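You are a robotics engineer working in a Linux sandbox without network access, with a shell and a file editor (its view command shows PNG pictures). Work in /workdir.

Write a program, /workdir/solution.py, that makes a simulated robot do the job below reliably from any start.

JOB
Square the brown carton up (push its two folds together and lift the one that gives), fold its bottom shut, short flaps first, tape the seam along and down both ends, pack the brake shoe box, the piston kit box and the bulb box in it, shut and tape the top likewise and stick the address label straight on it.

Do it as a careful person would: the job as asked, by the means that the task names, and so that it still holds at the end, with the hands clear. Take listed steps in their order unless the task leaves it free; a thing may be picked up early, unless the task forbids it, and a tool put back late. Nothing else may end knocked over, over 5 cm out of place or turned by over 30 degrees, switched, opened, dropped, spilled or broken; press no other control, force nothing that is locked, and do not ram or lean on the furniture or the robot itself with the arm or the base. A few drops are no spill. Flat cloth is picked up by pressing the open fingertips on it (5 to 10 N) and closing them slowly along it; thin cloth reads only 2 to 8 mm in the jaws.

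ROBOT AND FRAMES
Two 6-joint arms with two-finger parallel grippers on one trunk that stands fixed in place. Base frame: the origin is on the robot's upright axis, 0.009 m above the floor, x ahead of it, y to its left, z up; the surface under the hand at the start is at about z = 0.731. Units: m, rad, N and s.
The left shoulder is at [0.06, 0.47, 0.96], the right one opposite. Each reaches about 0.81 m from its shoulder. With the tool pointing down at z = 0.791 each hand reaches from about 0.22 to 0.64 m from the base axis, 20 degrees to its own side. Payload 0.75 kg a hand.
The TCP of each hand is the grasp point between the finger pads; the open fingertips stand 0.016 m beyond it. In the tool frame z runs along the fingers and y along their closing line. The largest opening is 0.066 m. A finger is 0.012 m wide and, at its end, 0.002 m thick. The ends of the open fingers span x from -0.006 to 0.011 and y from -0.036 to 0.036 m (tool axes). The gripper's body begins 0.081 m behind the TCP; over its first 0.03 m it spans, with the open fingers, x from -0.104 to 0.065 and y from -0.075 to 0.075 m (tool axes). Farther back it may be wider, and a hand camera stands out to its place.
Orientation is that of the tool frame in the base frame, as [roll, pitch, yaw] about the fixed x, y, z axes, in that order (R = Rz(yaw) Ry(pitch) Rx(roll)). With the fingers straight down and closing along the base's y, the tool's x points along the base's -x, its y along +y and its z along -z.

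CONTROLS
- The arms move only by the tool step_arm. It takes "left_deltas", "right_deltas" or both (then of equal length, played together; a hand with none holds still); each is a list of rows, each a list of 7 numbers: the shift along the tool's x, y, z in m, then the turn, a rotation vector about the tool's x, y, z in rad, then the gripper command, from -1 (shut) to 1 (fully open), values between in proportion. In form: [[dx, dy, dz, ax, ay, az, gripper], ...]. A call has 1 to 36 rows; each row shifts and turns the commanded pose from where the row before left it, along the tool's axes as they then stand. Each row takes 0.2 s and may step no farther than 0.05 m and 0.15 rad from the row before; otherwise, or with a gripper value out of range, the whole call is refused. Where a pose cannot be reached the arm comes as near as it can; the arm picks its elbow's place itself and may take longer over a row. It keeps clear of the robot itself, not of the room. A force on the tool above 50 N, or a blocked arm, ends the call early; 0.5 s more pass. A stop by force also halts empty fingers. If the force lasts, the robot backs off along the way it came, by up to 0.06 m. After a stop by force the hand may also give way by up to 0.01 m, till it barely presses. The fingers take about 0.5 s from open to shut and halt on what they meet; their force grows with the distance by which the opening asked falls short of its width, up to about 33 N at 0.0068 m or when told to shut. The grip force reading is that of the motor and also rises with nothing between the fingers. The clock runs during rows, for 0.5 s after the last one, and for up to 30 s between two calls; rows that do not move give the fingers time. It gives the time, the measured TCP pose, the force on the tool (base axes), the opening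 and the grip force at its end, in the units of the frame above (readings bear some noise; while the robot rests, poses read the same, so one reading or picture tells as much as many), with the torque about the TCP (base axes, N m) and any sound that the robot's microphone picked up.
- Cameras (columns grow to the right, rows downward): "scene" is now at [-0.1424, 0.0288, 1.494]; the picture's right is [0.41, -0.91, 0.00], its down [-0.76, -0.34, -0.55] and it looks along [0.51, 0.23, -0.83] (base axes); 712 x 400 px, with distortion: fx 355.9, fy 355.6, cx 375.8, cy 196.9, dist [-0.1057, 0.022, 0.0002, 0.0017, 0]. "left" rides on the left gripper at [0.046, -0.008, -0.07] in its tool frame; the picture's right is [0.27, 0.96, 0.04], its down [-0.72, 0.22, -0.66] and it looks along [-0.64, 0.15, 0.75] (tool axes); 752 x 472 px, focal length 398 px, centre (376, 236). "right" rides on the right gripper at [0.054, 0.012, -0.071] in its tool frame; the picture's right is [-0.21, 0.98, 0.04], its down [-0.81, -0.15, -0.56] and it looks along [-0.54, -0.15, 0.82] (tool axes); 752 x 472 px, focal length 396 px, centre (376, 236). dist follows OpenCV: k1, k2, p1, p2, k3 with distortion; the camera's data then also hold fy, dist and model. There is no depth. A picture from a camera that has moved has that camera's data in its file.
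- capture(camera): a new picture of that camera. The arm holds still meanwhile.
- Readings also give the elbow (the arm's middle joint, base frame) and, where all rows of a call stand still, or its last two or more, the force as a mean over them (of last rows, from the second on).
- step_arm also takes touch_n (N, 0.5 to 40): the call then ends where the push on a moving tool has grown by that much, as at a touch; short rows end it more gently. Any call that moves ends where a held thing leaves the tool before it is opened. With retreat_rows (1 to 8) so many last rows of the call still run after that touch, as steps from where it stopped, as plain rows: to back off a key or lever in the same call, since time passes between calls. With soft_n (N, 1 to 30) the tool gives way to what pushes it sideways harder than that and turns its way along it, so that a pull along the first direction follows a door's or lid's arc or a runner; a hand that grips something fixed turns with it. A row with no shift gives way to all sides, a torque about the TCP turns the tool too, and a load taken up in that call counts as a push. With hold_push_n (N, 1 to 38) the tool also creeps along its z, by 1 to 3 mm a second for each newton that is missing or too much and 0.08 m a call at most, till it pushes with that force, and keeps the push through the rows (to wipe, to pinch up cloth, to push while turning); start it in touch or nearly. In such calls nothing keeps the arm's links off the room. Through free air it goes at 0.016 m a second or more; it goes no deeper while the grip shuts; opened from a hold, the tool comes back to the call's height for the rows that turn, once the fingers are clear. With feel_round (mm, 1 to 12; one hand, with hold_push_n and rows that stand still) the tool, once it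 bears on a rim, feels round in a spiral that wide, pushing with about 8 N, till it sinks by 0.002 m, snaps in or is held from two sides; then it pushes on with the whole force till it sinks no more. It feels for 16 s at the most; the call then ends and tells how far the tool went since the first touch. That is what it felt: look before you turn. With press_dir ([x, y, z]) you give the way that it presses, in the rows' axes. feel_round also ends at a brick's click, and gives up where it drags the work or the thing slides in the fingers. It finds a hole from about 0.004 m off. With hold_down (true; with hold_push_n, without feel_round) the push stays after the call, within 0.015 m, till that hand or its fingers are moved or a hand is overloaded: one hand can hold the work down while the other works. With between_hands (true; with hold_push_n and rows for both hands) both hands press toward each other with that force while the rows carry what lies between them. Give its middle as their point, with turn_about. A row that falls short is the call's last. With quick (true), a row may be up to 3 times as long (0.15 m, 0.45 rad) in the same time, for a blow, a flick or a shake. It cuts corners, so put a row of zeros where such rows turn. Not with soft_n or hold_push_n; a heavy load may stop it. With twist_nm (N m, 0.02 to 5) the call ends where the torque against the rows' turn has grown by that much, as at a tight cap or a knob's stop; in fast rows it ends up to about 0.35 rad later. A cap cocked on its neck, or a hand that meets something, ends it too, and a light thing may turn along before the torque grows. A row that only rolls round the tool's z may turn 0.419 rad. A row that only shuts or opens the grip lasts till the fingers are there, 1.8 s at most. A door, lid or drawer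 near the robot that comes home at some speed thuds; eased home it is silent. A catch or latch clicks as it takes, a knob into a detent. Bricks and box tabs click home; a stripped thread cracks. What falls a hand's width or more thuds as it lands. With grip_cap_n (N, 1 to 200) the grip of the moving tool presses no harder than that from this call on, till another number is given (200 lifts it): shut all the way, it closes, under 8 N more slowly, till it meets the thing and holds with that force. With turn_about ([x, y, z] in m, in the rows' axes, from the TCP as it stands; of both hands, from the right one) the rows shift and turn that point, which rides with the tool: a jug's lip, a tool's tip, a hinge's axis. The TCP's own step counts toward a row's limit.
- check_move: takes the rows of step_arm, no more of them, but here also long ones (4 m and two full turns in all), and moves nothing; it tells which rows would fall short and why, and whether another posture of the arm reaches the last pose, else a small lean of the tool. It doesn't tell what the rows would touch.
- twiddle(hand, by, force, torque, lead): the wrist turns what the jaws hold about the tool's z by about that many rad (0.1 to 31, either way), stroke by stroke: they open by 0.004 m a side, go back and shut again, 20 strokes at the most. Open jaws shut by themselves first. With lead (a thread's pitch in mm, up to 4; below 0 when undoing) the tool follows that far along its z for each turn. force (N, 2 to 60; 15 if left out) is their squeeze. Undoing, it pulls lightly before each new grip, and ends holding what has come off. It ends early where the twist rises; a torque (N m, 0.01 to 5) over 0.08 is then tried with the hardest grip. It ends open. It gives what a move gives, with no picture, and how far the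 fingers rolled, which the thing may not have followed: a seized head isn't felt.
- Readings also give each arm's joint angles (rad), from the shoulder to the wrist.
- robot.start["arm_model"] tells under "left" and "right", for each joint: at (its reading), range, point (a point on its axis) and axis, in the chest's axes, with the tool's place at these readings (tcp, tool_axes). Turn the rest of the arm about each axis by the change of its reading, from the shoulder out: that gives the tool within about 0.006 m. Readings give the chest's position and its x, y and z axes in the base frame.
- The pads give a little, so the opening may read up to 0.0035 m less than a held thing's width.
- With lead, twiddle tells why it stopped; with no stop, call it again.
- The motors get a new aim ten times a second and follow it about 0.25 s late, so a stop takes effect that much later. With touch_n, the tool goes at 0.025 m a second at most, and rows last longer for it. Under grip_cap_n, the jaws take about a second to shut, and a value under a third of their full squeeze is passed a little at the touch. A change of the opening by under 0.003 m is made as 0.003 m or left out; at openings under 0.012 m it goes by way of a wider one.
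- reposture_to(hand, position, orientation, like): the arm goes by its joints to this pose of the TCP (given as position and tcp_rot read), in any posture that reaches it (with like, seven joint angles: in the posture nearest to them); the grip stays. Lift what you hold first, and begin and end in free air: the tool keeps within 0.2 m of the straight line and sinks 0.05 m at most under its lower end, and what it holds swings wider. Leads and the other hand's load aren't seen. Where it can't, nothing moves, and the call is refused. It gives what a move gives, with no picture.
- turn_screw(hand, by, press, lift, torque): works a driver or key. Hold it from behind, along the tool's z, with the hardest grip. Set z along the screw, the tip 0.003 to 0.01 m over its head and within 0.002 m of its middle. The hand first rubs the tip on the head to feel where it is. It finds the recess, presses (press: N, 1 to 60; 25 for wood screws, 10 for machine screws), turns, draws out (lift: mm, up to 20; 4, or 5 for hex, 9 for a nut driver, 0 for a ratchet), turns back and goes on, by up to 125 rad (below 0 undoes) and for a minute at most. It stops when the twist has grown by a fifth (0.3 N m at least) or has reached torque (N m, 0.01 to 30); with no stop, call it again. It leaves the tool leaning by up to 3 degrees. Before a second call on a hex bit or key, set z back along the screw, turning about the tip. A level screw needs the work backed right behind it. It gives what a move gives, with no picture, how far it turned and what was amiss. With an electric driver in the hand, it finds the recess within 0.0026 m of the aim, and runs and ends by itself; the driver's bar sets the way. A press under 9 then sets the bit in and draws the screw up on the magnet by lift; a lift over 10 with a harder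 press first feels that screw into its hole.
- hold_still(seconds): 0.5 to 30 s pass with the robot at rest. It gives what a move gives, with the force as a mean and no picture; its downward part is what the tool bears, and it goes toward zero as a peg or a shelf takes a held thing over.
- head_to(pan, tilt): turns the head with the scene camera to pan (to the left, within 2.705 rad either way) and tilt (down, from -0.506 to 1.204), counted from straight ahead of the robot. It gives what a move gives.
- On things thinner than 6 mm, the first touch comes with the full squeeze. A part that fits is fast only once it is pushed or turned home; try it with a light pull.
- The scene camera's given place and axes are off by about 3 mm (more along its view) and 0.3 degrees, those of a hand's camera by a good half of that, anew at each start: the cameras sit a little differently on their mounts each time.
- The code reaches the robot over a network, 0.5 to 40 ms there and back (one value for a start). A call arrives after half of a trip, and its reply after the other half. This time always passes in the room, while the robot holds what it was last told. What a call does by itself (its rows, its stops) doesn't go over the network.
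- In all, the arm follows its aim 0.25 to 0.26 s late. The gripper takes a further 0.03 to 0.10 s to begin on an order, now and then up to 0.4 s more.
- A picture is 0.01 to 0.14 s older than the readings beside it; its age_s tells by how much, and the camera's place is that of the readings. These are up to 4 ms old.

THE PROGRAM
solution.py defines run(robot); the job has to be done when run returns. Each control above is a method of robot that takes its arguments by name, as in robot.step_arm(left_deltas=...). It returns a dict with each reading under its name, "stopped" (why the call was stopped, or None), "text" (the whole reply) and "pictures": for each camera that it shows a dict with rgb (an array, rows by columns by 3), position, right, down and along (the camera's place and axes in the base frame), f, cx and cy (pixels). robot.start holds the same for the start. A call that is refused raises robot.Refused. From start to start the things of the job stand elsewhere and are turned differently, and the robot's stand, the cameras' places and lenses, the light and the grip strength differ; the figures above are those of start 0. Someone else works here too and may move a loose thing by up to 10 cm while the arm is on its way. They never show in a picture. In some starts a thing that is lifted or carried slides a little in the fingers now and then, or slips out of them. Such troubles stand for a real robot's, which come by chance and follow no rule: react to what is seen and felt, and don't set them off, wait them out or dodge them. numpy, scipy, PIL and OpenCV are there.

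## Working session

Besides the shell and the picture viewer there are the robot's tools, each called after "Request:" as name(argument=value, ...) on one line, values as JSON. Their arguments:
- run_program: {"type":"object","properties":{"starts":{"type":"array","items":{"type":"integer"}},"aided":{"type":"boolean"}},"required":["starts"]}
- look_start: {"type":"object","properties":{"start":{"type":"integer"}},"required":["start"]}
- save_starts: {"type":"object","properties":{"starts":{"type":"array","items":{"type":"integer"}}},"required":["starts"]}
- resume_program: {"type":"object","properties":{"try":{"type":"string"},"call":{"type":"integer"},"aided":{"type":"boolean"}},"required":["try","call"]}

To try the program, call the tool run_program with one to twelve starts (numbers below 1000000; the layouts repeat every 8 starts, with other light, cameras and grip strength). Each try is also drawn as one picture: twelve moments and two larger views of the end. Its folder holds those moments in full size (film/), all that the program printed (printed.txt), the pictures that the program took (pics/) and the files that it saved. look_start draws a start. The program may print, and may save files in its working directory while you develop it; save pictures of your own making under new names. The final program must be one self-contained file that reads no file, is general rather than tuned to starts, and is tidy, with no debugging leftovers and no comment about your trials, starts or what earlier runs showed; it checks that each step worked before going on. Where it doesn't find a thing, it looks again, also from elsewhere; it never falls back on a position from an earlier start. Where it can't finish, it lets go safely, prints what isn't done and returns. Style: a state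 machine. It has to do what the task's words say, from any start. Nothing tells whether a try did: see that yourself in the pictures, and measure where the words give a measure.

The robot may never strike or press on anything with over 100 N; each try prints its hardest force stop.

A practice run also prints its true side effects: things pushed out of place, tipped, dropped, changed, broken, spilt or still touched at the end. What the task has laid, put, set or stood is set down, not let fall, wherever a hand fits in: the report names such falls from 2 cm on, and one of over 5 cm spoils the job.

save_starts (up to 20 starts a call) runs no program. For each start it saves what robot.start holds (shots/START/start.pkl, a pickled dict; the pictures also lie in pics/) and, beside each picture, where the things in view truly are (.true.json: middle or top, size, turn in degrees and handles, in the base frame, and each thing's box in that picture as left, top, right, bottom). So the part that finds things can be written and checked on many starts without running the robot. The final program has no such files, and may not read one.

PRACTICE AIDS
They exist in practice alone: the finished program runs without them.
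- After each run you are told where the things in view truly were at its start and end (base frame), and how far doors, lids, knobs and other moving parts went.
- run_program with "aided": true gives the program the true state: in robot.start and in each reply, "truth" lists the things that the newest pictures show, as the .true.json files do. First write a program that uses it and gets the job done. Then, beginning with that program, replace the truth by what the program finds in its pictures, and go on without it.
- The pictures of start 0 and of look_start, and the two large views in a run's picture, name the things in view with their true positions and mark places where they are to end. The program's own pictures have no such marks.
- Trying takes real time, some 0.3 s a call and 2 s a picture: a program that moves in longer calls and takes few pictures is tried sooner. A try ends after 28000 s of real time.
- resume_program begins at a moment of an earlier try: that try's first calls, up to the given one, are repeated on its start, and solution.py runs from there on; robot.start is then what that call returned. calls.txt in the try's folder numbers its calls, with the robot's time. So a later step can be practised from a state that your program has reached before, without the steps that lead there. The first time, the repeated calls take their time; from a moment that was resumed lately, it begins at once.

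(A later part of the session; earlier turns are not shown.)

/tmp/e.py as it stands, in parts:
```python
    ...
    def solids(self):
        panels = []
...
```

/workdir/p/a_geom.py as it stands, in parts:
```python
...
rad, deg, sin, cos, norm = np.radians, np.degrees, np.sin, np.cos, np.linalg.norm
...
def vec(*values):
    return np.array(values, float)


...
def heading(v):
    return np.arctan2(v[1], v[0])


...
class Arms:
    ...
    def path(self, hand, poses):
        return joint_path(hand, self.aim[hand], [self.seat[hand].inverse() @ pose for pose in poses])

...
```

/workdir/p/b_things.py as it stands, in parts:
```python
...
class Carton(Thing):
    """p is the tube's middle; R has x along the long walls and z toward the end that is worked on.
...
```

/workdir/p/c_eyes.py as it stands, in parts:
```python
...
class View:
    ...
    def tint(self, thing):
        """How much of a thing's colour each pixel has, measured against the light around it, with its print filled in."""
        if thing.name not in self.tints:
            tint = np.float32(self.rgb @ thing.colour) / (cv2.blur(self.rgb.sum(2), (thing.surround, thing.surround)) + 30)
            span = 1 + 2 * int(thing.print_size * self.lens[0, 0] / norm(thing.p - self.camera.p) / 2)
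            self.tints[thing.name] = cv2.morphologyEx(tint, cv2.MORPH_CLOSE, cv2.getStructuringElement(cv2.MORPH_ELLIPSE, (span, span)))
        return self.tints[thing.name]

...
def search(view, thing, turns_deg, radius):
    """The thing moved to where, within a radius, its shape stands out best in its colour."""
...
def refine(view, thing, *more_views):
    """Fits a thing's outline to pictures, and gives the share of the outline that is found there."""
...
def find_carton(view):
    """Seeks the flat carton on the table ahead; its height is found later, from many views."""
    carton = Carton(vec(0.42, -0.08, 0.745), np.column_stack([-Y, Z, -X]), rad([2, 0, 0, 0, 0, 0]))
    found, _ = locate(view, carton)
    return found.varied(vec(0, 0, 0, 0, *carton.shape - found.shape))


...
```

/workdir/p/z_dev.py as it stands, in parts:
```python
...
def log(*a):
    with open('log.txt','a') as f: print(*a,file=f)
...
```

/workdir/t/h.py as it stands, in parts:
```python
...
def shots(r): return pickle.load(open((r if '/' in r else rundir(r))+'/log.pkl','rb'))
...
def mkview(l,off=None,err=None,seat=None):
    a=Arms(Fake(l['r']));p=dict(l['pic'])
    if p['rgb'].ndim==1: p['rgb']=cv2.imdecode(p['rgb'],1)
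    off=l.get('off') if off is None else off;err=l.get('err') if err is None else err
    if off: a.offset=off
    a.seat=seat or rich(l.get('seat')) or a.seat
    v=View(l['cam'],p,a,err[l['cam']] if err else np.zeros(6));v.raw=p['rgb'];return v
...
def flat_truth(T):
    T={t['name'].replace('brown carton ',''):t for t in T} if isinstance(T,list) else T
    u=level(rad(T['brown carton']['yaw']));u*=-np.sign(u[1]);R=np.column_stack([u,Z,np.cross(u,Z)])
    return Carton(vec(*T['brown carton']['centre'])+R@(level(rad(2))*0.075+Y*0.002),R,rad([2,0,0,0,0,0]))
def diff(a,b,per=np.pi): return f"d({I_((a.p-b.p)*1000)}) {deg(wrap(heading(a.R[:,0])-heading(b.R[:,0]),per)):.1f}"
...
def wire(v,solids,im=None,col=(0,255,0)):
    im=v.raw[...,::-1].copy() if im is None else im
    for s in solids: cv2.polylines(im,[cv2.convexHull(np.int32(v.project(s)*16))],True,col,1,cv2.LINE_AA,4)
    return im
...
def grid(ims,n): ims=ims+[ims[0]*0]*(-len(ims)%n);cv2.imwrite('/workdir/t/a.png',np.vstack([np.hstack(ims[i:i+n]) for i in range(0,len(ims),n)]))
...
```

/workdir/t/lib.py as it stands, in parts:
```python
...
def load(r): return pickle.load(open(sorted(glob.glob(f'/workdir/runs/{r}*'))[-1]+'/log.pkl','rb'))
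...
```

```bash
cd /workdir && ls && cat runs/169_start130/log.txt | head -60 && cat runs/169_start130/calls.txt | head -40
```

```text
L
LB
LD
LG
LL
LR
LS
LT
__pycache__
ed.py
exp
mk
mk2
old
p
pics
runs
shots
solution.py
src
start0
t
== 0 survey call 0 t=0
shares 21,8,26,12,23,5,2,1,3,11,21
  [10] TROUBLE the pictures of the flat carton do not agree l(330,349,1123) lag(0,1,-3) F(5,-3,0) w66 r(332,-353,1121) lag(0,1,0) F(9,2,5) w66 |
== 1 recover call 26 t=37
1 1.1 s head_to
2 1.8 s reposture_to
3 2.5 s reposture_to
4 5.2 s step_arm
5 5.2 s capture
6 7.1 s step_arm
7 9.2 s step_arm
8 9.2 s capture
9 11.8 s step_arm
10 11.8 s capture
11 14.7 s step_arm
12 14.7 s capture
13 16.4 s step_arm
14 16.4 s capture
15 20.6 s step_arm
16 20.6 s capture
17 25.1 s step_arm
18 25.2 s capture
19 28.1 s step_arm
20 28.1 s capture
21 29.8 s step_arm
22 29.9 s capture
23 34.0 s step_arm
24 34.0 s capture
25 37.3 s step_arm
26 37.4 s capture
```

```bash
cd /workdir && cat p/c_eyes.py
```

```text
# ---------------------------------------------------------------- eyes

CAMERAS = ('left', 'right', 'scene')
OFFSET_SPREAD = vec(0.008, 0.007, 0.005, 0.04, 0.04, 0.04)
SEAT_SPREAD = vec(0.004, 0.004, 0.001, 0.006, 0.006, 0.001)
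MOUNT_SPREAD = np.outer([0.5, 0.5, 1.3], [0.002, 0.002, 0.004, 0.004, 0.004, 0.004])


class View:
    """A picture and the place that it was taken from."""

    def __init__(self, name, picture, arms, mount_error):
        self.name, self.tints = name, {}
        self.rgb = cv2.GaussianBlur(np.asarray(picture['rgb'], np.float32), (0, 0), 0.6)
        self.lens = np.array([[picture['f'], 0, picture['cx'] - 0.5], [0, picture.get('fy', picture['f']), picture['cy'] - 0.5], [0, 0, 1]])
        self.distortion = vec(*picture.get('dist', [0] * 5))
        self.given = Pose(vec(*picture['position']), np.column_stack([picture[axis] for axis in ('right', 'down', 'along')]))
        self.reading = arms.reading(name) if name in HANDS else None
        self.place(arms, mount_error)
        self.blind = np.zeros(self.rgb.shape[:2], np.uint8)
        for hand in HANDS:
            self.ignore(arms.solids(hand)[:2 if hand == name else None], 17 if name in HANDS else 5)

    def place(self, arms, mount_error):
        name, self.camera = self.name, self.given @ nudge(mount_error)
        if name in HANDS:
            hand = arms.seat[name] @ forward(name, self.reading + arms.offset[name])
            self.camera = hand @ forward(name, self.reading).inverse() @ self.camera

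    def project(self, points):
        x, y, z = ((points - self.camera.p) @ self.camera.R).T
        x, y = x / np.maximum(z, 0.002), y / np.maximum(z, 0.002)
        k1, k2, p1, p2, k3 = self.distortion
        r = np.minimum(x * x + y * y, 2.0)
        gain = 1 + r * (k1 + r * (k2 + r * k3)) + 2 * (p1 * y + p2 * x)
        return np.stack([x * gain + p2 * r, y * gain + p1 * r], -1) * self.lens.diagonal()[:2] + self.lens[:2, 2]

    def on_level(self, pixel, z):
        flat = cv2.undistortPoints(vec(*pixel).reshape(1, 1, 2), self.lens, self.distortion).ravel()
        ray = self.camera.R @ vec(*flat, 1)
        return self.camera.p + ray * (z - self.camera.p[2]) / ray[2]

    def cover(self, solids):
        mask = np.zeros_like(self.blind)
        for corners in solids:
            if np.max((corners - self.camera.p) @ self.camera.R[:, 2]) > 0:
                cv2.fillConvexPoly(mask, cv2.convexHull(np.int32(self.project(corners).clip(-2e4, 2e4).round())), 1)
        return mask

    def ignore(self, solids, margin=5):
        self.blind |= cv2.dilate(self.cover(solids), np.ones((margin, margin)))

    def tint(self, thing):
        """How much of a thing's colour each pixel has, measured against the light around it, with its print filled in."""
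        if thing.name not in self.tints:
            tint = np.float32(self.rgb @ thing.colour) / (cv2.blur(self.rgb.sum(2), (thing.surround, thing.surround)) + 30)
            span = 1 + 2 * int(thing.print_size * self.lens[0, 0] / norm(thing.p - self.camera.p) / 2)
            self.tints[thing.name] = cv2.morphologyEx(tint, cv2.MORPH_CLOSE, cv2.getStructuringElement(cv2.MORPH_ELLIPSE, (span, span)))
        return self.tints[thing.name]

    def paleness(self, points, colour='b'):
        """The blue or green that is seen at points, over the red; the tape has less of both than the card."""
        pixels = self.project(points.reshape(-1, 3))
        red, other = (sample(self.rgb[..., plane], pixels, order=1).reshape(points.shape[:-1]) for plane in (0, 'rgb'.index(colour)))
        return (other + 1) / (red + 1)

    def outline(self, solids):
        """Spots on the solids' outline, as weights of their corners, with the outward normals in the picture."""
        corners = np.vstack(solids)
        weights, normals, hulls = [np.zeros((0, len(corners)))], [np.zeros((0, 2))], []
        for own in np.split(np.eye(len(corners)), np.cumsum([len(part) for part in solids])[:-1]):
            if np.min((own @ corners - self.camera.p) @ self.camera.R[:, 2]) < 0.01:
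                continue
            own = own[cv2.convexHull(np.float32(self.project(own @ corners)), returnPoints=False).ravel()]
            pixels, sides = self.project(own @ corners), []
            for a, b, start, step in zip(own, np.roll(own, -1, 0), pixels, np.roll(pixels, -1, 0) - pixels):
                normal, count = vec(step[1], -step[0]) / (norm(step) + 1e-9), min(30, round(norm(step) / 3))
                sides.append([*normal, normal @ start])
                weights.append(a + np.outer(np.arange(0.5, count) / max(count, 1), b - a))
                normals.append(np.tile(normal, (count, 1)))
            hulls.append(np.array(sides))
        weights, normals = np.vstack(weights), np.vstack(normals)
        pixels = self.project(weights @ corners)
        free = sample(self.blind, pixels, order=0, cval=1) == 0
        for sides in hulls:
            for out in (0.4, 2.5):
                free &= np.max((pixels + normals * out) @ sides[:, :2].T - sides[:, 2], axis=1) > 0
        return weights[free], normals[free]

    def edges(self, thing, reach):
        """Pairs spots on a thing's outline with the pixels within reach at which its colour ends."""
        solids = thing.solids()
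        weights, normals = self.outline(solids)
        pixels, steps = self.project(weights @ np.vstack(solids)), np.arange(-reach - 3, reach + 3.1, 0.5)
        lines = pixels[:, None] + normals[:, None] * steps[:, None]
        drop = -gaussian_filter1d(sample(self.tint(thing), lines, order=1, mode='nearest'), 2, order=1, mode='nearest')
        hidden = maximum_filter1d(sample(self.blind, lines, order=0, cval=1), 9) > 0
        peak = (drop >= maximum_filter1d(drop, 3)) & (drop > 0.005) & ~hidden & (np.abs(steps) <= reach)
        merit = peak * (np.minimum(drop, 0.016) + 0.2 * drop) * (1 - 0.4 * (steps / reach) ** 2)
        rows = np.flatnonzero(peak.any(1))
        best = merit[rows].argmax(1)
        before, top, after = (drop[rows, best + i] for i in (-1, 0, 1))
        out = steps[best] + 0.25 * (before - after) / (before - 2 * top + after - 1e-9)
        return Edges(self, weights[rows], normals[rows], pixels[rows] + normals[rows] * out[:, None], len(pixels))


@dataclass
class Edges:
    view: View
    weights: np.ndarray
    normals: np.ndarray
    pixels: np.ndarray
    sought: int

    def misfit(self, corners):
        return np.sum((self.view.project(self.weights @ corners) - self.pixels) * self.normals, axis=1)


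def sample(image, pixels, **options):
    return map_coordinates(image, [pixels[..., 1], pixels[..., 0]], **options)


def solve(misfit, x, scale):
    """Figures of unit spread that leave the least misfit, where strays well beyond scale count for little."""
    start = misfit(x)
    slope = np.column_stack([misfit(x + step) - start for step in np.eye(len(x)) * 1e-3]) * 1e3
    step = np.zeros(len(x))
    for _ in range(12):
        weighted = slope.T / (scale ** 2 + (start + slope @ step) ** 2)
        step = -np.linalg.solve(weighted @ slope + np.eye(len(x)), weighted @ start + x)
    return x + step


def search(view, thing, turns_deg, radius):
    """The thing moved to where, within a radius, its shape stands out best in its colour."""
    seen = np.float32(1 - view.blind)
    tint = np.clip(view.tint(thing), 0, 0.16) * seen
    zone = cv2.erode(view.cover([solid(Pose(thing.p, np.eye(3)), 0, (2 * radius, 2 * radius, 0), DRUM)]), None)
    best, found = -np.inf, thing
    for angle in rad(turns_deg):
        turned = thing.varied(vec(0, 0, 0, angle))
        inside = view.cover(turned.solids())
        whole = cv2.dilate(inside, np.ones((11, 11)))
        x, y, width, height = cv2.boundingRect(whole)
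        if not width:
            continue
        means = []
        for part, unseen in ((inside, 0), (whole - inside, 0.08)):
            kernel = np.float32(part[y:y + height, x:x + width]) / part.sum()
            total, share = (cv2.filter2D(image, -1, kernel, borderType=cv2.BORDER_CONSTANT) for image in (tint, seen))
            means.append((total + unseen * 0.2 * (1 - share)) / (0.2 + 0.8 * share))
        contrast = np.where(zone, means[0] - means[1], -np.inf)
        row, column = np.unravel_index(contrast.argmax(), contrast.shape)
        if contrast[row, column] > best:
            shift = vec(column - x - width // 2, row - y - height // 2)
            best, found = contrast[row, column], replace(turned, p=view.on_level(view.project(thing.p) + shift, thing.p[2]))
    return found


def refine(view, thing, *more_views):
    """Fits a thing's outline to pictures, and gives the share of the outline that is found there."""
    if isinstance(thing, Box):
        return match(view, thing)
    basis = np.diag(thing.spread)[np.nonzero(thing.spread)]
    x = np.zeros(len(basis))

    def misfit(values):
        corners = np.vstack(thing.varied(values @ basis).solids())
        return np.concatenate([edges.misfit(corners) for edges in found])

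    for close, distant in ((20, 8), (14, 6), (8, 4), (4, 2.5), (4, 2.5)):
        found = [each.edges(thing.varied(x @ basis), close if each.name in HANDS else distant) for each in (view, *more_views)]
        x = solve(misfit, x, (close if view.name in HANDS else distant) / 4)
    fitting = np.sum(np.abs(misfit(x)) < (2.5 if view.name in HANDS else 1.25))
    return thing.varied(x @ basis), fitting / max(20, sum(edges.sought for edges in found))


def match(view, box):
    """Fits a box's print to a picture, either way round, and gives how well the two agree."""
    stride = 3 if view.name in HANDS else 1
    window = view.cover([solid(box, Z * 0.02, box.size + (0.06, 0.06, 0))]) > view.blind
    pixels = np.argwhere(window[::stride, ::stride])[:, ::-1] * stride
    if len(pixels) < 200:
        return box, 0.0
    tint = sample(cv2.blur(view.tint(box), (stride, stride)), pixels, order=0)
    tint = np.maximum(tint, np.median(tint))

    def placed(values):
        return replace(box, shape=1.0).varied(np.insert(values, 2, 0) * box.spread)

    def unlikeness(values):
        picture = np.zeros(len(pixels))
        for shade, corners in placed(values).patches(view.camera.p):
            sides = ConvexHull(view.project(corners), qhull_options='QJ').equations
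            picture += shade * np.clip(0.5 - np.max(sides[:, :2] @ pixels.T + sides[:, 2:], axis=0) / (2 + stride), 0, 1)
        picture -= picture.mean()
        return 0.001 * values[3] ** 2 - picture @ tint / (norm(picture) * norm(tint - tint.mean()) + 1e-9)

    starts = [vec(0, 0, angle / box.spread[3], 0) + np.eye(5, 4) - 0.2 for angle in (0, np.pi)]
    fits = [minimize(unlikeness, start[0], method='Nelder-Mead', options={'initial_simplex': start, 'xatol': 0.02}) for start in starts]
    best = min(fits, key=lambda fit: fit.fun)
    return placed(best.x), -best.fun


def locate(view, thing):
    """Seeks a thing on the part of the table around the place where it is thought to be."""
    thing = search(view, thing, range(-thing.turn_deg, thing.turn_deg + 1, 15), 0.29)
    return refine(view, search(view, thing, range(-9, 10, 3), 0.04))


def find_carton(view):
    """Seeks the flat carton on the table ahead; its height is found later, from many views."""
    carton = Carton(vec(0.42, -0.08, 0.745), np.column_stack([-Y, Z, -X]), rad([2, 0, 0, 0, 0, 0]))
    found, _ = locate(view, carton)
    return found.varied(vec(0, 0, 0, 0, *carton.shape - found.shape))


def table_edge(view, middle):
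    """A frame on the table's front edge with x inward: the line across which the top's colour ends."""
    def colours(points):
        pixels = view.project(points.reshape(-1, 3))
        planes = [sample(plane, pixels, order=1) for plane in view.rgb.transpose(2, 0, 1)]
        return np.stack(planes, -1), sample(view.blind, pixels, order=0) == 0

    rgb, seen = colours(middle + np.mgrid[-0.05:0.1:0.01, -0.35:0.35:0.01, 0:1].T)
    top = np.median(rgb[seen], axis=0)
    strip = np.mgrid[-0.0225:0.025:0.005, -0.35:0.3:0.02, 0:1].T.reshape(-1, 3)

    def contrast(frame):
        rgb, seen = colours(solid(frame, 0, 1, strip))
        return np.sum(np.sign(strip[:, 0]) * seen * (np.exp(-(norm(rgb / top - 1, axis=1) / 0.4) ** 2) - 0.5))

    frames = [Pose(middle - X * away, turn(Z, angle)) for away in np.arange(0.06, 0.24, 0.005) for angle in rad(range(-30, 31, 2))]
    return max(frames, key=contrast)


def roller_aside(view, middle, axis):
    """How far to the side of its place the roller is seen, by the tape that runs over it; None if it is not seen."""
    facing, line = ROLLER_RADIUS * axes(axis, view.camera.p - middle)[:, 0], middle + np.outer(np.arange(-64, 65) / 1000, axis)
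    lines = np.array([line + turn(axis, angle) @ facing for angle in rad([-40, -20, 0, 20, 40])])
    paleness = np.percentile(view.paleness(lines), 25, axis=0)
    paleness = np.clip(paleness / np.percentile(paleness, 22), 1, 1.5)
    contrast = np.convolve(paleness, np.r_[[0.1] * 5, [-1 / 49] * 49, [0.1] * 5], 'valid')
    aside = np.average(np.arange(-35, 36) / 1000, weights=np.maximum(contrast - contrast.max() + 0.1, 0))
    log('  aside', round(aside * 1000), round(contrast.max(), 2))  #D
    return aside if contrast.max() > 0.2 else None


def tape_runs(view, start, end, across):
    """Whether a line is taped all along."""
    line = np.linspace(start, end, 2 + int(norm(end - start) / 0.006))
    paleness = view.paleness(line[:, None] + np.outer(np.linspace(-0.05, 0.05, 21), across), 'g')
    share = np.median(paleness[:, 8:13], axis=1) / np.median(paleness[:, np.r_[:3, -3:0]])
    log('  tape', I_(share * 100))  #D
    return np.all(share < 0.955)


def shows_inside(view, carton, box):
    """Whether a box's colour is seen in the far half of the open carton."""
    inside = view.cover([solid(carton, (0, 0.03, -0.005), (0.2, 0.08, 0))]) > 0
    log('  inside', box.name, np.percentile(view.tint(box)[inside], 97))  #D
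    return np.percentile(view.tint(box)[inside], 97) > BOXES[box.name].least_tint


def label_hangs(view, field):
    """Whether something white hangs just over the label's field."""
    label, card = (np.median(view.paleness(np.linspace(field.at(*a), field.at(*b), 15)))
                   for a, b in (((0, 0, 0.05), (0.04, 0, 0.025)), ((0.03, -0.085, 0), (0.1, -0.085, 0))))
    log('  hangs', label, card)  #D
    return label > 1.2 * card


class Eyes:
    def __init__(self, robot, arms):
        self.robot, self.arms = robot, arms
        self.mount_error = {camera: np.zeros(6) for camera in CAMERAS}

    def view(self, camera='scene'):
        self.arms.reply = {**self.arms.reply, **self.robot.capture(camera=camera)}
        return View(camera, self.arms.reply['pictures'][camera], self.arms, self.mount_error[camera])

    def face(self, point=None, attempt=0):
        """Turns the head to a point, or straight ahead."""
        self.arms.reply = self.robot.head_to(pan=0.0 if point is None else float(heading(point)), tilt=(0.95, 0.85, 1.05)[attempt % 3])

    def follow(self, *guesses, camera='scene', masks=()):
        """The guess that fits best, as it stands now; what is not where it was is sought, also with the head turned."""
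        thing = guesses[0]
        for attempt in range(3 if camera == 'scene' else 1):
            if attempt:
                self.face(thing.p, attempt)
            view = self.view(camera)
            view.ignore(masks, 3)
            fits = [(*refine(view, guess), guess) for guess in guesses]
            if max(fit[1] for fit in fits) < 0.85:
                fits += [(*locate(view, guess), guess) for guess in guesses]
            found, share, _ = max(fits, key=lambda fit: fit[1] - 2 * min(0.06, norm(fit[0].p - fit[2].p)) * (len(guesses) > 1))
            seen(thing, found, share)  #D
            if attempt:
                self.face()
            if share > thing.likeness:
                return found
        raise Trouble(f'the {thing.name} is not to be seen as it should stand')

    def confirm(self, thing, camera='scene', within=0.01):
        """Makes sure, just before a touch, that nobody has moved the thing, and gives it as seen now."""
        found, share = refine(self.view(camera), thing)
        seen(thing, found, share, 'confirm')  #D
        require(share > 0.8 * thing.likeness and norm(found.p - thing.p) < within, f'the {thing.name} has moved')
        return found

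    def find_rest(self, carton):
        """The table's front edge, the gun, the label and the boxes; each is masked once it is found."""
        middle, masks, things = vec(*carton.p[:2], carton.wall(NEAR).p[2] - CARD / 2), carton.solids(), []
        for guess in (Gun(middle + vec(0.03, -0.35, GUN_THICKNESS / 2), np.eye(3)),
                      *[Box(middle + vec(0.05, 0.3, 0), np.eye(3), 1.0, name) for name in BOXES],
                      Label(middle + vec(0.2, 0.33, FEEDER_HEIGHT), np.eye(3))):
            things.append(self.follow(guess, masks=masks))
            masks += things[-1].blocks()
        view = self.view()
        view.ignore([*masks, DECK + Z * 0.05])
        return table_edge(view, middle), things[0], things[-1], things[1:-1]

    def calibrate(self, views, carton):
        """Finds the errors of the arms and cameras and the flat carton's place that explain all the views."""
        arms, found = self.arms, []
        asked = {hand: arms.aim[hand] - arms.offset[hand] for hand in HANDS}
        spread = np.r_[OFFSET_SPREAD, OFFSET_SPREAD, SEAT_SPREAD, SEAT_SPREAD, MOUNT_SPREAD.ravel(), 0.02, 0.02, 0.015, 0.05]

        def assume(values):
            errors = (values * spread)[:-4].reshape(-1, 6)
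            arms.offset, self.mount_error = dict(zip(HANDS, errors)), dict(zip(CAMERAS, errors[4:]))
            arms.seat = {hand: nudge(error, SHOULDER[hand]) for hand, error in zip(HANDS, errors[2:])}
            for view in views:
                view.place(arms, self.mount_error[view.name])
            return carton.varied((values * spread)[-4:])

        def misfits(values):
            corners = np.vstack(assume(values).solids())
            return [edges.misfit(corners) for edges in found]

        x = np.zeros(len(spread))
        for reach in (50, 30, 16, 8, 4, 2):
            moved = assume(x)
            found = [view.edges(moved, reach if view.name in HANDS else min(reach, 8)) for view in views]
            x = solve(lambda values: np.concatenate(misfits(values)), x, reach / 3)
        shares = [np.sum(np.abs(misfit) < 1.5) / max(20, edges.sought) for misfit, edges in zip(misfits(x), found)]
        arms.aim = {hand: asked[hand] + arms.offset[hand] for hand in HANDS}
        return assume(x), shares
```

```bash
cd /workdir && cat t/h.py && grep -n "def survey" -A48 p/d_job.py && grep -n "^class Carton" -A95 p/b_things.py
```

```text
import sys,types,pickle,glob,json,time,os,numpy as np
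m=types.ModuleType('sol');sys.modules['sol']=m
exec(compile(''.join(open(f).read() for f in sorted(glob.glob('/workdir/p/*.py'))),'s','exec'),m.__dict__);from sol import *
sys.path.insert(0,'/workdir/t');from mont import mont
class Fake:
    def __init__(s,r): s.start=r
def rundir(r): return sorted(glob.glob('/workdir/runs/'+r+'*'))[-1]
def shots(r): return pickle.load(open((r if '/' in r else rundir(r))+'/log.pkl','rb'))
from scipy.optimize import least_squares
def mkview(l,off=None,err=None,seat=None):
    a=Arms(Fake(l['r']));p=dict(l['pic'])
    if p['rgb'].ndim==1: p['rgb']=cv2.imdecode(p['rgb'],1)
    off=l.get('off') if off is None else off;err=l.get('err') if err is None else err
    if off: a.offset=off
    a.seat=seat or rich(l.get('seat')) or a.seat
    v=View(l['cam'],p,a,err[l['cam']] if err else np.zeros(6));v.raw=p['rgb'];return v
def draw(v,*things,crop=None,s=1,reach=3):
    im=v.raw[...,::-1].copy();im[v.blind>0]=im[v.blind>0]*0.7+np.array([50,0,0]);im=cv2.resize(im,None,fx=s,fy=s,interpolation=cv2.INTER_CUBIC if s>1 else cv2.INTER_AREA)
    for t in things:
        W,N=v.outline(t.solids())
        for p in v.project(W@np.vstack(t.solids())): cv2.circle(im,tuple(np.int32((p+.5)*s)),1,(0,0,255),-1)
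        for p in v.edges(t,reach).pixels: cv2.circle(im,tuple(np.int32((p+.5)*s)),1,(0,255,0),-1)
    if crop:
        c=np.int32(v.project(things[0].p)*s);w,h=np.int32(np.array(crop)*s);im=cv2.getRectSubPix(im,(int(w),int(h)),(float(c[0]),float(c[1])))
    return im
def flat_truth(T):
    T={t['name'].replace('brown carton ',''):t for t in T} if isinstance(T,list) else T
    u=level(rad(T['brown carton']['yaw']));u*=-np.sign(u[1]);R=np.column_stack([u,Z,np.cross(u,Z)])
    return Carton(vec(*T['brown carton']['centre'])+R@(level(rad(2))*0.075+Y*0.002),R,rad([2,0,0,0,0,0]))
def diff(a,b,per=np.pi): return f"d({I_((a.p-b.p)*1000)}) {deg(wrap(heading(a.R[:,0])-heading(b.R[:,0]),per)):.1f}"
def final(r,i=-1):
    sv,tr=pickle.load(open(rundir(r)+'/saves.pkl','rb'));a,b,c,T=pickle.loads(sv[i][2]);return rich(a),rich(b),rich(c),T
def cal76(n):
    "views, carton, and truth moved into the calibrated frame"
    off,err,seat,c=pickle.load(open('/workdir/t/cal76.pkl','rb'))[n];c=rich(c);L=shots(f'076_start{n}');V=[mkview(l,off,err,rich(seat)) for l in L];T=final(f'076_start{n}')[3]
    for v,l in zip(V,L): v.tag=l['tag']
    T={**json.load(open('/workdir/t/extra.json'))[str(n)],**T};t=flat_truth(T);G=Pose(c.p,c.R)@Pose(t.p,t.R).inverse()
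    return V,c,{k:G@Pose(vec(*x['centre']),turn(Z,rad(x['yaw']))) for k,x in T.items() if x.get('yaw') is not None and 'centre' in x},T
def wire(v,solids,im=None,col=(0,255,0)):
    im=v.raw[...,::-1].copy() if im is None else im
    for s in solids: cv2.polylines(im,[cv2.convexHull(np.int32(v.project(s)*16))],True,col,1,cv2.LINE_AA,4)
    return im
def cut(im,c,w,h,s=1): return cv2.resize(cv2.getRectSubPix(im,(w,h),tuple(map(float,c))),None,fx=s,fy=s,interpolation=cv2.INTER_CUBIC)
def grid(ims,n): ims=ims+[ims[0]*0]*(-len(ims)%n);cv2.imwrite('/workdir/t/a.png',np.vstack([np.hstack(ims[i:i+n]) for i in range(0,len(ims),n)]))
def gauge(L):
    "map from the true frame into the calibrated one, for a run that began with the survey"
    i=[i for i,l in enumerate(L) if l['tag']=='look carton'][0];c=rich(L[i]['job'])['carton'];t=flat_truth([t for l in L[:i+1] for t in l['truth']])
    return Pose(c.p,c.R)@Pose(t.p,t.R).inverse()
256:    def survey(self):
257-        arms, eyes = self.arms, self.eyes
258-        eyes.face(attempt=self.troubles['survey'])
259-        for hand in HANDS:
260-            arms.take_up(hand)
261-        arms.swing(**PARK)
262-        views = [eyes.view()]
263-        carton = find_carton(views[0])
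264-        for hand in HANDS:
265-            for viewpoint in VIEWPOINTS:
266-                pose = viewing(hand, carton.at(SIDE[hand] * 0.06, 0, 0), *viewpoint)
267-                if spare_reach(hand, pose) > 0.02 and joint_room(best_posture(hand, [pose])) > 0.1:
268-                    arms.swing(**{hand: pose})
269-                    views.append(eyes.view(hand))
270-            arms.swing(**{hand: PARK[hand]})
271-        views.append(eyes.view())
272-        self.carton, shares = eyes.calibrate(views, carton)
273-        log('shares', I_(np.array(shares) * 100))  #D
274-        require(min(shares[0], shares[-1], np.median(shares)) > 0.55, 'the pictures of the flat carton do not agree')
275-        eyes.face()
276-        self.table, self.gun, self.label, self.boxes = eyes.find_rest(self.carton)
277-        return 'square'
278-
279-    def square(self):
280-        """Pushes the folds together, lifts the right one and takes it well past upright, since the card springs back."""
281-        arms, carton, blocks = self.arms, self.look(), self.blocks()
282-        u, foot = carton.R[:, 0], carton.wall(NEAR).at(0, -CARD / 2, 0)
283-        start = 2.7 if carton.shape[0] < rad(10) else deg(carton.shape[0])
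284-        sliding = max(28, start), 78
285-
286-        def at_fold(hand, along, height, tilt_deg, aside, gap):
287-            outward = SIDE[hand] * u
288-            spot = foot + outward * LENGTH / 2 + u * along + np.cross(Z, u) * aside + Z * height
289-            return fingertips(spot, axes(dipped(-outward, 90 - tilt_deg), outward), gap, x=-0.004)
290-
291-        spans = {hand: max(FOLD_SPANS, key=lambda span: min(0.003, room(hand, at_fold(hand, along, 0.008, 22, *span), blocks)))
292-                 for hand, along in zip(HANDS, (-0.005, WIDTH + 0.005))}
293-        first_tilt = max(range(18, 33, 2),
294-                         key=lambda tilt_deg: min(0.018, spare_reach('left', at_fold('left', 0, 0, tilt_deg, *spans['left']))))
295-
296-        def left(angle_deg, slide, off=0.0, up=0.0):
297-            along = np.interp(angle_deg, sliding, [-0.005, slide])
298-            height = np.interp(angle_deg, [18, 28, 50, 100], [0.003, 0.01, 0.017, 0.022])
299-            tilt_deg = np.interp(angle_deg, [18, 40, 65, 102], [first_tilt, max(30, first_tilt), 37, 57])
300-            return at_fold('left', along - off, height + up, tilt_deg, *spans['left'])
301-
302-        def right(angle_deg, slide, off=0.0, up=0.0):
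303-            along, height = WIDTH * level(rad(angle_deg))[:2] + 0.002 * level(rad(angle_deg / 2))[:2]
304-            along += np.interp(angle_deg, sliding, [-0.008, slide])
97:class Carton(Thing):
98-    """p is the tube's middle; R has x along the long walls and z toward the end that is worked on.
99-
100-    shape holds the angle between the walls, those of the four flaps at that end and that of the other end's near flap."""
101-    name: str = 'carton'
102-    colour = BROWN
103-    spread = (0.02, 0.02, 0, 0.2, 0.1, 0.15, 0.15, 0.15, 0.15, 0.04)
104-
105-    def wall(self, side):
106-        """The middle of a wall, with x along it and y inward."""
107-        along = (X, level(self.shape[0]), -X, -level(self.shape[0]))
108-        R = self.R @ turn(Z, heading(along[side]))
109-        return Pose(self.p + self.R @ along[side - 1] * (WIDTH, LENGTH)[side % 2] / 2 - R[:, 1] * CARD / 2, R)
110-
111-    def flap(self, side, angle, end=1):
112-        """The middle of a flap's crease, with z along the flap as it stands at that angle."""
113-        wall = self.wall(side)
114-        return Pose(wall.at(0, 0, end * (HEIGHT / 2 - CARD * (side % 2))), wall.R @ turn(X, -end * angle))
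115-
116-    def varied(self, change):
117-        """As the angle between the walls changes, the near wall stays where it is."""
118-        moved, reshaped = super().varied(change[:4]), super().varied(change)
119-        return replace(reshaped, p=reshaped.p + moved.wall(NEAR).p - reshaped.wall(NEAR).p)
120-
121-    def flap_deg(self, side):
122-        return deg(self.shape[1 + side])
123-
124-    def folded(self, *flaps_deg):
125-        return replace(self, shape=vec(self.shape[0], *rad(flaps_deg), self.shape[5]))
126-
127-    def corners(self):
128-        """Its corners as they bear on the table: each flap either straight or shut."""
129-        return np.vstack(replace(self, shape=vec(self.shape[0], *np.pi / 2 * (self.shape[1:] > 1))).solids())
130-
131-    def sprung_back(self):
132-        return self.folded(*np.minimum(deg(self.shape[1:5]), (48, 88, 0.55 * self.flap_deg(FAR) if self.flap_deg(FAR) > 60 else 50, 88)))
133-
134-    def lid(self):
135-        """The middle of the seam once the flaps are shut."""
136-        return Pose(self.at(0, 0, (HEIGHT + CARD) / 2), self.R)
137-
138-    def label_field(self):
139-        """Where the label goes: on a long flap, as the leaflet shows it, with a margin to the edge."""
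140-        return self.lid().moved(self.R[:, 1] * 0.028)
141-
142-    def solids(self):
143-        panels = []
144-        for side, length in enumerate((LENGTH, WIDTH) * 2):
145-            panels.append(solid(self.wall(side), 0, (length, CARD, HEIGHT - 2 * CARD * (side % 2))))
146-            for end, angle in ((1, self.shape[1 + side]), (-1, np.pi / 2 if self.shape[5] > 1 else self.shape[5] * (side == NEAR))):
147-                panels.append(solid(self.flap(side, angle, end), Z * end * FLAP / 2, (length - 0.0063, CARD, FLAP)))
148-        return panels
149-
150-    def blocks(self):
151-        corners = (np.vstack(self.solids()) - self.p) @ self.R
152-        return [solid(self, (corners.max(0) + corners.min(0)) / 2, np.ptp(corners, axis=0))]
153-
154-
155-class Box(Thing):
156-    """p is the middle of its foot; shape is its size over the usual one."""
157-    surround, likeness, turn_deg = 7, 0.72, 90
158-    spread = (0.01, 0.01, 0, 0.2, 0.04)
159-
160-    @property
161-    def colour(self):
162-        return BOXES[self.name].colour
163-
164-    @property
165-    def size(self):
166-        return BOXES[self.name].size * self.shape
167-
168-    @property
169-    def hold(self):
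170-        """The fingertips' distance from its end and top and the hand's dip with which both fit in the carton and it hangs level."""
171-        return (0.044, 0.012, 70) if self.size[0] > 0.1 else (0.036, np.clip(self.size[2] - 0.027, 0.012, 0.016), 65)
172-
173-    def solids(self):
174-        return [solid(self, Z * self.size[2] / 2, self.size)]
175-
176-    def patches(self, eye):
177-        """How much colour its parts add: its top and its front bear white letters and a white band."""
178-        parts = [(1, (0, 0, 0.5), (1, 1, 1)), (-1, (0, -0.2, 1), (1, 0.38, 0)), (-0.3, (0, 0.23, 1), (0.88, 0.26, 0))]
179-        if (eye - self.p) @ self.R[:, 1] < -self.size[1] / 2:
180-            parts += [(-1, (0, -0.5, 0.3), (1, 0, 0.38)), (-0.3, (0, -0.5, 0.73), (0.88, 0, 0.26))]
181-        return [(shade, solid(self, 0.98 * self.size * middle, 0.98 * self.size * size)) for shade, middle, size in parts]
182-
183-
184-@dataclass
185-class Gun(Thing):
186-    """Lies on its side, with x from the handle toward the roller."""
187-    name: str = 'tape gun'
188-    colour, likeness, turn_deg = ORANGE, 0.65, 180
189-
190-    def solids(self):
191-        return [solid(self, (-0.088, -0.017, 0), 1, HANDLE), solid(self, (0.036, 0.0105, 0.001), (0.107, 0.107, 0.048), DRUM)]
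192-
```

```bash
cd /workdir && cat > /tmp/a.py <<'E'
import sys; sys.path.insert(0,'/workdir/t'); from h import *
L=shots('169_start130'); v=mkview(L[0])
T=[t for l in L for t in l['truth']]
t=flat_truth(T)
c=find_carton(v)
print(c.p,t.p,diff(c,t), deg(heading(t.R[:,0])))
carton = Carton(vec(0.42, -0.08, 0.745), np.column_stack([-Y, Z, -X]), rad([2, 0, 0, 0, 0, 0]))
s1=search(v,carton,range(-45,46,15),0.29);print(diff(s1,t))
s2=search(v,s1,range(-9,10,3),0.04);print(diff(s2,t))
print(refine(v,s2)[1], refine(v,t)[1])
im=wire(v,c.solids(),col=(0,0,255));im=wire(v,t.solids(),im)
ti=np.uint8(np.clip(v.tint(c),0,0.16)/0.16*255)[...,None].repeat(3,2)
grid([im,ti],1)
E
python3 /tmp/a.py
```

```text
[ 0.5668 -0.3419  0.745 ] [ 0.4394 -0.1189  0.7396] d(127,-223,5) 57.3 -92.0
d(76,-241,5) 32.0
d(122,-254,5) 41.0
0.15833333333333333 1.0
```

View /workdir/t/a.png

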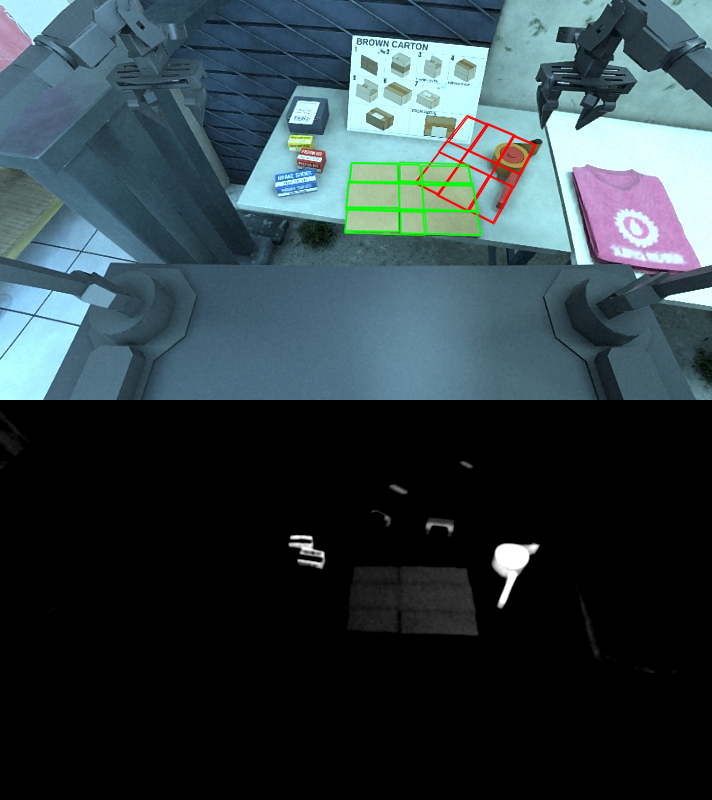

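```bash
cd /workdir && grep -n "BROWN\|ORANGE\|colour" p/b_things.py p/d_job.py | head -30; sed -n 1,96p p/b_things.py; ls shots | wc -l; ls shots | tr '\n' ' '; ls runs | wc -l
```

```text
p/b_things.py:13:BROWN, ORANGE, BRIGHT, WHITE = vec(1, 0, -1), vec(0.5, -0.2, -0.3), vec(0.1, 0.1, 0.1), vec(-0.2, 0, 0.45)
p/b_things.py:15:Kind = namedtuple('Kind', 'colour least_tint size squeeze')
p/b_things.py:102:    colour = BROWN
p/b_things.py:161:    def colour(self):
p/b_things.py:162:        return BOXES[self.name].colour
p/b_things.py:177:        """How much colour its parts add: its top and its front bear white letters and a white band."""
p/b_things.py:188:    colour, likeness, turn_deg = ORANGE, 0.65, 180
p/b_things.py:210:    colour, surround, print_size = BRIGHT, 61, 0.008
p/b_things.py:226:    colour = WHITE
# ---------------------------------------------------------------- the things, as sets of convex solids

LENGTH, WIDTH, HEIGHT, CARD, FLAP = 0.22, 0.15, 0.101, 0.004, 0.0755
NEAR, RIGHT, FAR, LEFT = range(4)

GUN_PIVOT, GUN_PICK = vec(-0.06, -0.017, 0), Pose(vec(-0.063, -0.017, -0.012), np.diag([1.0, -1, -1]))
GUN_GRIP = nudge(vec(-0.004, 0, 0, 0, rad(15), 0), GUN_PIVOT) @ GUN_PICK
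GUN_ROLLER, ROLLER_RADIUS, GUN_THICKNESS = vec(0.141, -0.05, 0), 0.0125, 0.058
GUN_BALANCE, GUN_WEIGHT = vec(0.035, 0.01, 0), 3.5

LABEL_LENGTH, LABEL_WIDTH, FEEDER_HEIGHT = 0.114, 0.076, 0.0755

BROWN, ORANGE, BRIGHT, WHITE = vec(1, 0, -1), vec(0.5, -0.2, -0.3), vec(0.1, 0.1, 0.1), vec(-0.2, 0, 0.45)
BLUE, RED, YELLOW = vec(-0.6, 0, 0.6), vec(0.6, -0.9, 0.3), vec(0, 0.6, -0.6)
Kind = namedtuple('Kind', 'colour least_tint size squeeze')
BOXES = {'brake shoe box': Kind(BLUE, 0.02, vec(0.115, 0.055, 0.042), 9), 'piston kit box': Kind(RED, 0.09, vec(0.075, 0.055, 0.045), 7.5),
         'bulb box': Kind(YELLOW, 0.1, vec(0.075, 0.038, 0.038), 5.5)}

CUBE = np.array([(x, y, z) for x in (-0.5, 0.5) for y in (-0.5, 0.5) for z in (-0.5, 0.5)])
HANDLE = np.vstack([CUBE * (vec(0.1205, 0.0148, 0.026) + axis * 0.007) for axis in (X, Y, Z)])
DECK = vec(-0.13, 0, 0.54) + CUBE * (0.6, 1.2, 0.6)
DRUM = np.array([level(angle) / 2 + Z * z for angle in np.arange(24) * np.pi / 12 for z in (-0.5, 0.5)])
FINGER = np.array([(x, y, z) for z, xs, thickness in ((16, (-4, 11), 2), (-30, (-17, 24), 20), (-52, (-25, 30), 24), (-79, (-17, 24), 24))
                   for x in xs for y in (0, thickness)]) / 1000
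MOTOR = np.array([(x, y, z) for x, z in ((-100, -98), (-117, -126), (-74, -146), (-38, -140), (-38, -120)) for y in (-25, 25)]) / 1000


def solid(frame, middle, size, form=CUBE):
    return frame.p + (middle + form * size) @ frame.R.T


def hand_solids(pose, gap):
    fingers = [solid(pose, Y * side * gap / 2, (1, side, 1), FINGER) for side in (-1, 1)]
    return fingers + [solid(pose, (0.004, 0, -0.092), (0.041, 0.15, 0.025)), solid(pose, (0.045, 0, -0.084), (0.041, 0.042, 0.022)),
                      solid(pose, 0, 1, MOTOR), solid(pose, (-0.005, 0, -0.165), (0.066, 0.06, 0.14))]


@cache
def hand_points(gap):
    """Spots along the edges of a hand, in its own axes."""
    faces = np.vstack([part[ConvexHull(part).simplices] for part in hand_solids(Pose(np.zeros(3), np.eye(3)), gap)])
    return np.unique(np.linspace(faces, np.roll(faces, 1, 1), 9).reshape(-1, 3).round(4), axis=0)


def arm_solids(hand, q, gap):
    base = turn(Z, SIDE[hand] * q[0])
    upper = Pose(SHOULDER[hand], base @ turn(Y, q[1] + ELBOW_CRANK))
    lower = Pose(upper.at(0, 0, UPPER_ARM), base @ turn(Y, q[1] + q[2]))
    return hand_solids(forward(hand, q), gap) + [solid(link, Z * 0.14, (0.07, 0.08, 0.36)) for link in (lower, upper)]


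def distance(points, block):
    """How near the points come to a solid made from CUBE; below zero if one is inside."""
    edges = block[[4, 2, 1]] - block[0]
    lengths = norm(edges, axis=1)
    beyond = np.abs((points - block.mean(0)) @ edges.T) / lengths - lengths / 2
    return np.min(norm(np.maximum(beyond, 0), axis=1) + np.minimum(beyond.max(1), 0))


def room(hand, pose, blocks):
    """The least of a hand pose's margins: to the end of its reach, to its joints' ends and to the blocks."""
    reach = spare_reach(hand, pose) - 0.008
    joints = max(map(joint_room, postures(hand, pose))) / 6 if reach > 0 else reach
    points = solid(pose, 0, 1, hand_points(round(pose.gap or 0, 3)))
    return min(reach, joints, *(distance(points, block) for block in (DECK, *blocks)))


def roomiest(hand, poses, blocks, enough=0.008):
    """The first of the poses that has enough room, or else the one with the most."""
    return max(poses, key=lambda pose: min(room(hand, pose, blocks), enough))


@dataclass
class Thing:
    p: np.ndarray
    R: np.ndarray
    shape: np.ndarray = 0.0
    name: str = ''
    at = Pose.at
    surround, print_size, likeness, turn_deg = 13, 0, 0.55, 45
    spread = (0.02, 0.02, 0, 0.2)

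    def varied(self, change):
        """The thing shifted by change[:3], turned by change[3] and reshaped by the rest."""
        shape = self.shape + change[4:] if len(change) > 4 else self.shape
        return replace(self, p=self.p + change[:3], R=turn(Z, change[3]) @ self.R, shape=shape)

    def near(self, other, within, within_deg):
        return norm(self.p - other.p) < within and self.R[:, 0] @ other.R[:, 0] > cos(rad(within_deg))

    def blocks(self):
        """The room that the hands keep out of."""
        return self.solids()


@dataclass
16
0 1 10 11 12 13 14 15 2 3 4 5 6 7 8 9 347
```

```bash
cd /workdir && cat > t/first.py <<'E'
# collects the first scene shots of every start that has a log.pkl from the survey on
import sys; sys.path.insert(0,'/workdir/t'); from h import *
import re
out=pickle.load(open('/workdir/t/first.pkl','rb')) if os.path.exists('/workdir/t/first.pkl') else {}
for d in sorted(glob.glob('/workdir/runs/*_start*'),reverse=True):
    n=int(d.split('start')[-1])
    if n in out or not os.path.exists(d+'/log.pkl') or not os.path.exists(d+'/log.txt'): continue
    if not open(d+'/log.txt').read().startswith('== 0 survey call 0'): continue
    try: L=shots(d)
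    except Exception as e: print(d,e); continue
    if not L or L[0]['cam']!='scene' or not L[0].get('truth'): continue
    k=[i for i,l in enumerate(L) if l.get('tag')=='look carton']
    out[n]=(d,L[:k[0]+1] if k else L)
pickle.dump(out,open('/workdir/t/first.pkl','wb'))
print(len(out),sorted(out))
E
python3 t/first.py; ls runs | head -5; ls runs/168_start131 runs/168_start131/pics | head -20; du -sh runs; df -h . | tail -1
```

```text
112 [0, 1, 2, 3, 4, 5, 6, 7, 9, 10, 12, 15, 16, 17, 18, 19, 20, 21, 22, 23, 24, 25, 26, 27, 28, 29, 30, 31, 32, 34, 35, 36, 37, 38, 39, 41, 42, 43, 44, 46, 48, 49, 50, 51, 52, 53, 55, 56, 57, 58, 59, 60, 61, 62, 63, 64, 65, 66, 67, 68, 69, 70, 71, 72, 73, 74, 75, 76, 77, 78, 79, 80, 81, 82, 83, 84, 85, 86, 87, 88, 89, 90, 91, 92, 93, 94, 95, 96, 97, 98, 99, 101, 102, 103, 104, 105, 106, 107, 108, 109, 110, 111, 112, 113, 114, 115, 116, 119, 121, 126, 130, 2038]
002_start0
003_start0
003_start3
004_start0
004_start3
runs/168_start131:
calls.txt
film
film.png
pics
printed.txt
solution.py

runs/168_start131/pics:
000_left.json
000_left.png
000_right.json
000_right.png
000_scene.json
000_scene.png
006_scene.json
006_scene.png
008_left.json
008_left.png
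011_left.json
21G	runs
/dev/vda        252G   23G   59G  29% /
```

Request:
save_starts(starts=[3000,3001,3002,3003,3004,3005,3006,3007,3008,3009,3010,3011,3012,3013,3014,3015,3016,3017,3018,3019])

```text
shots/3000: start.pkl, pics/000_scene.true.json, pics/000_right.true.json, pics/000_left.true.json
shots/3001: start.pkl, pics/000_scene.true.json, pics/000_right.true.json, pics/000_left.true.json
shots/3002: start.pkl, pics/000_scene.true.json, pics/000_right.true.json, pics/000_left.true.json
shots/3003: start.pkl, pics/000_scene.true.json, pics/000_right.true.json, pics/000_left.true.json
shots/3004: start.pkl, pics/000_scene.true.json, pics/000_right.true.json, pics/000_left.true.json
shots/3005: start.pkl, pics/000_scene.true.json, pics/000_right.true.json, pics/000_left.true.json
shots/3006: start.pkl, pics/000_scene.true.json, pics/000_right.true.json, pics/000_left.true.json
shots/3007: start.pkl, pics/000_scene.true.json, pics/000_right.true.json, pics/000_left.true.json
shots/3008: start.pkl, pics/000_scene.true.json, pics/000_right.true.json, pics/000_left.true.json
shots/3009: start.pkl, pics/000_scene.true.json, pics/000_right.true.json, pics/000_left.true.json
shots/3010: start.pkl, pics/000_scene.true.json, pics/000_right.true.json, pics/000_left.true.json
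shots/3011: start.pkl, pics/000_scene.true.json, pics/000_right.true.json, pics/000_left.true.json
shots/3012: start.pkl, pics/000_scene.true.json, pics/000_right.true.json, pics/000_left.true.json
shots/3013: start.pkl, pics/000_scene.true.json, pics/000_right.true.json, pics/000_left.true.json
shots/3014: start.pkl, pics/000_scene.true.json, pics/000_right.true.json, pics/000_left.true.json
shots/3015: start.pkl, pics/000_scene.true.json, pics/000_right.true.json, pics/000_left.true.json
shots/3016: start.pkl, pics/000_scene.true.json, pics/000_right.true.json, pics/000_left.true.json
shots/3017: start.pkl, pics/000_scene.true.json, pics/000_right.true.json, pics/000_left.true.json
shots/3018: start.pkl, pics/000_scene.true.json, pics/000_right.true.json, pics/000_left.true.json
shots/3019: start.pkl, pics/000_scene.true.json, pics/000_right.true.json, pics/000_left.true.json
```

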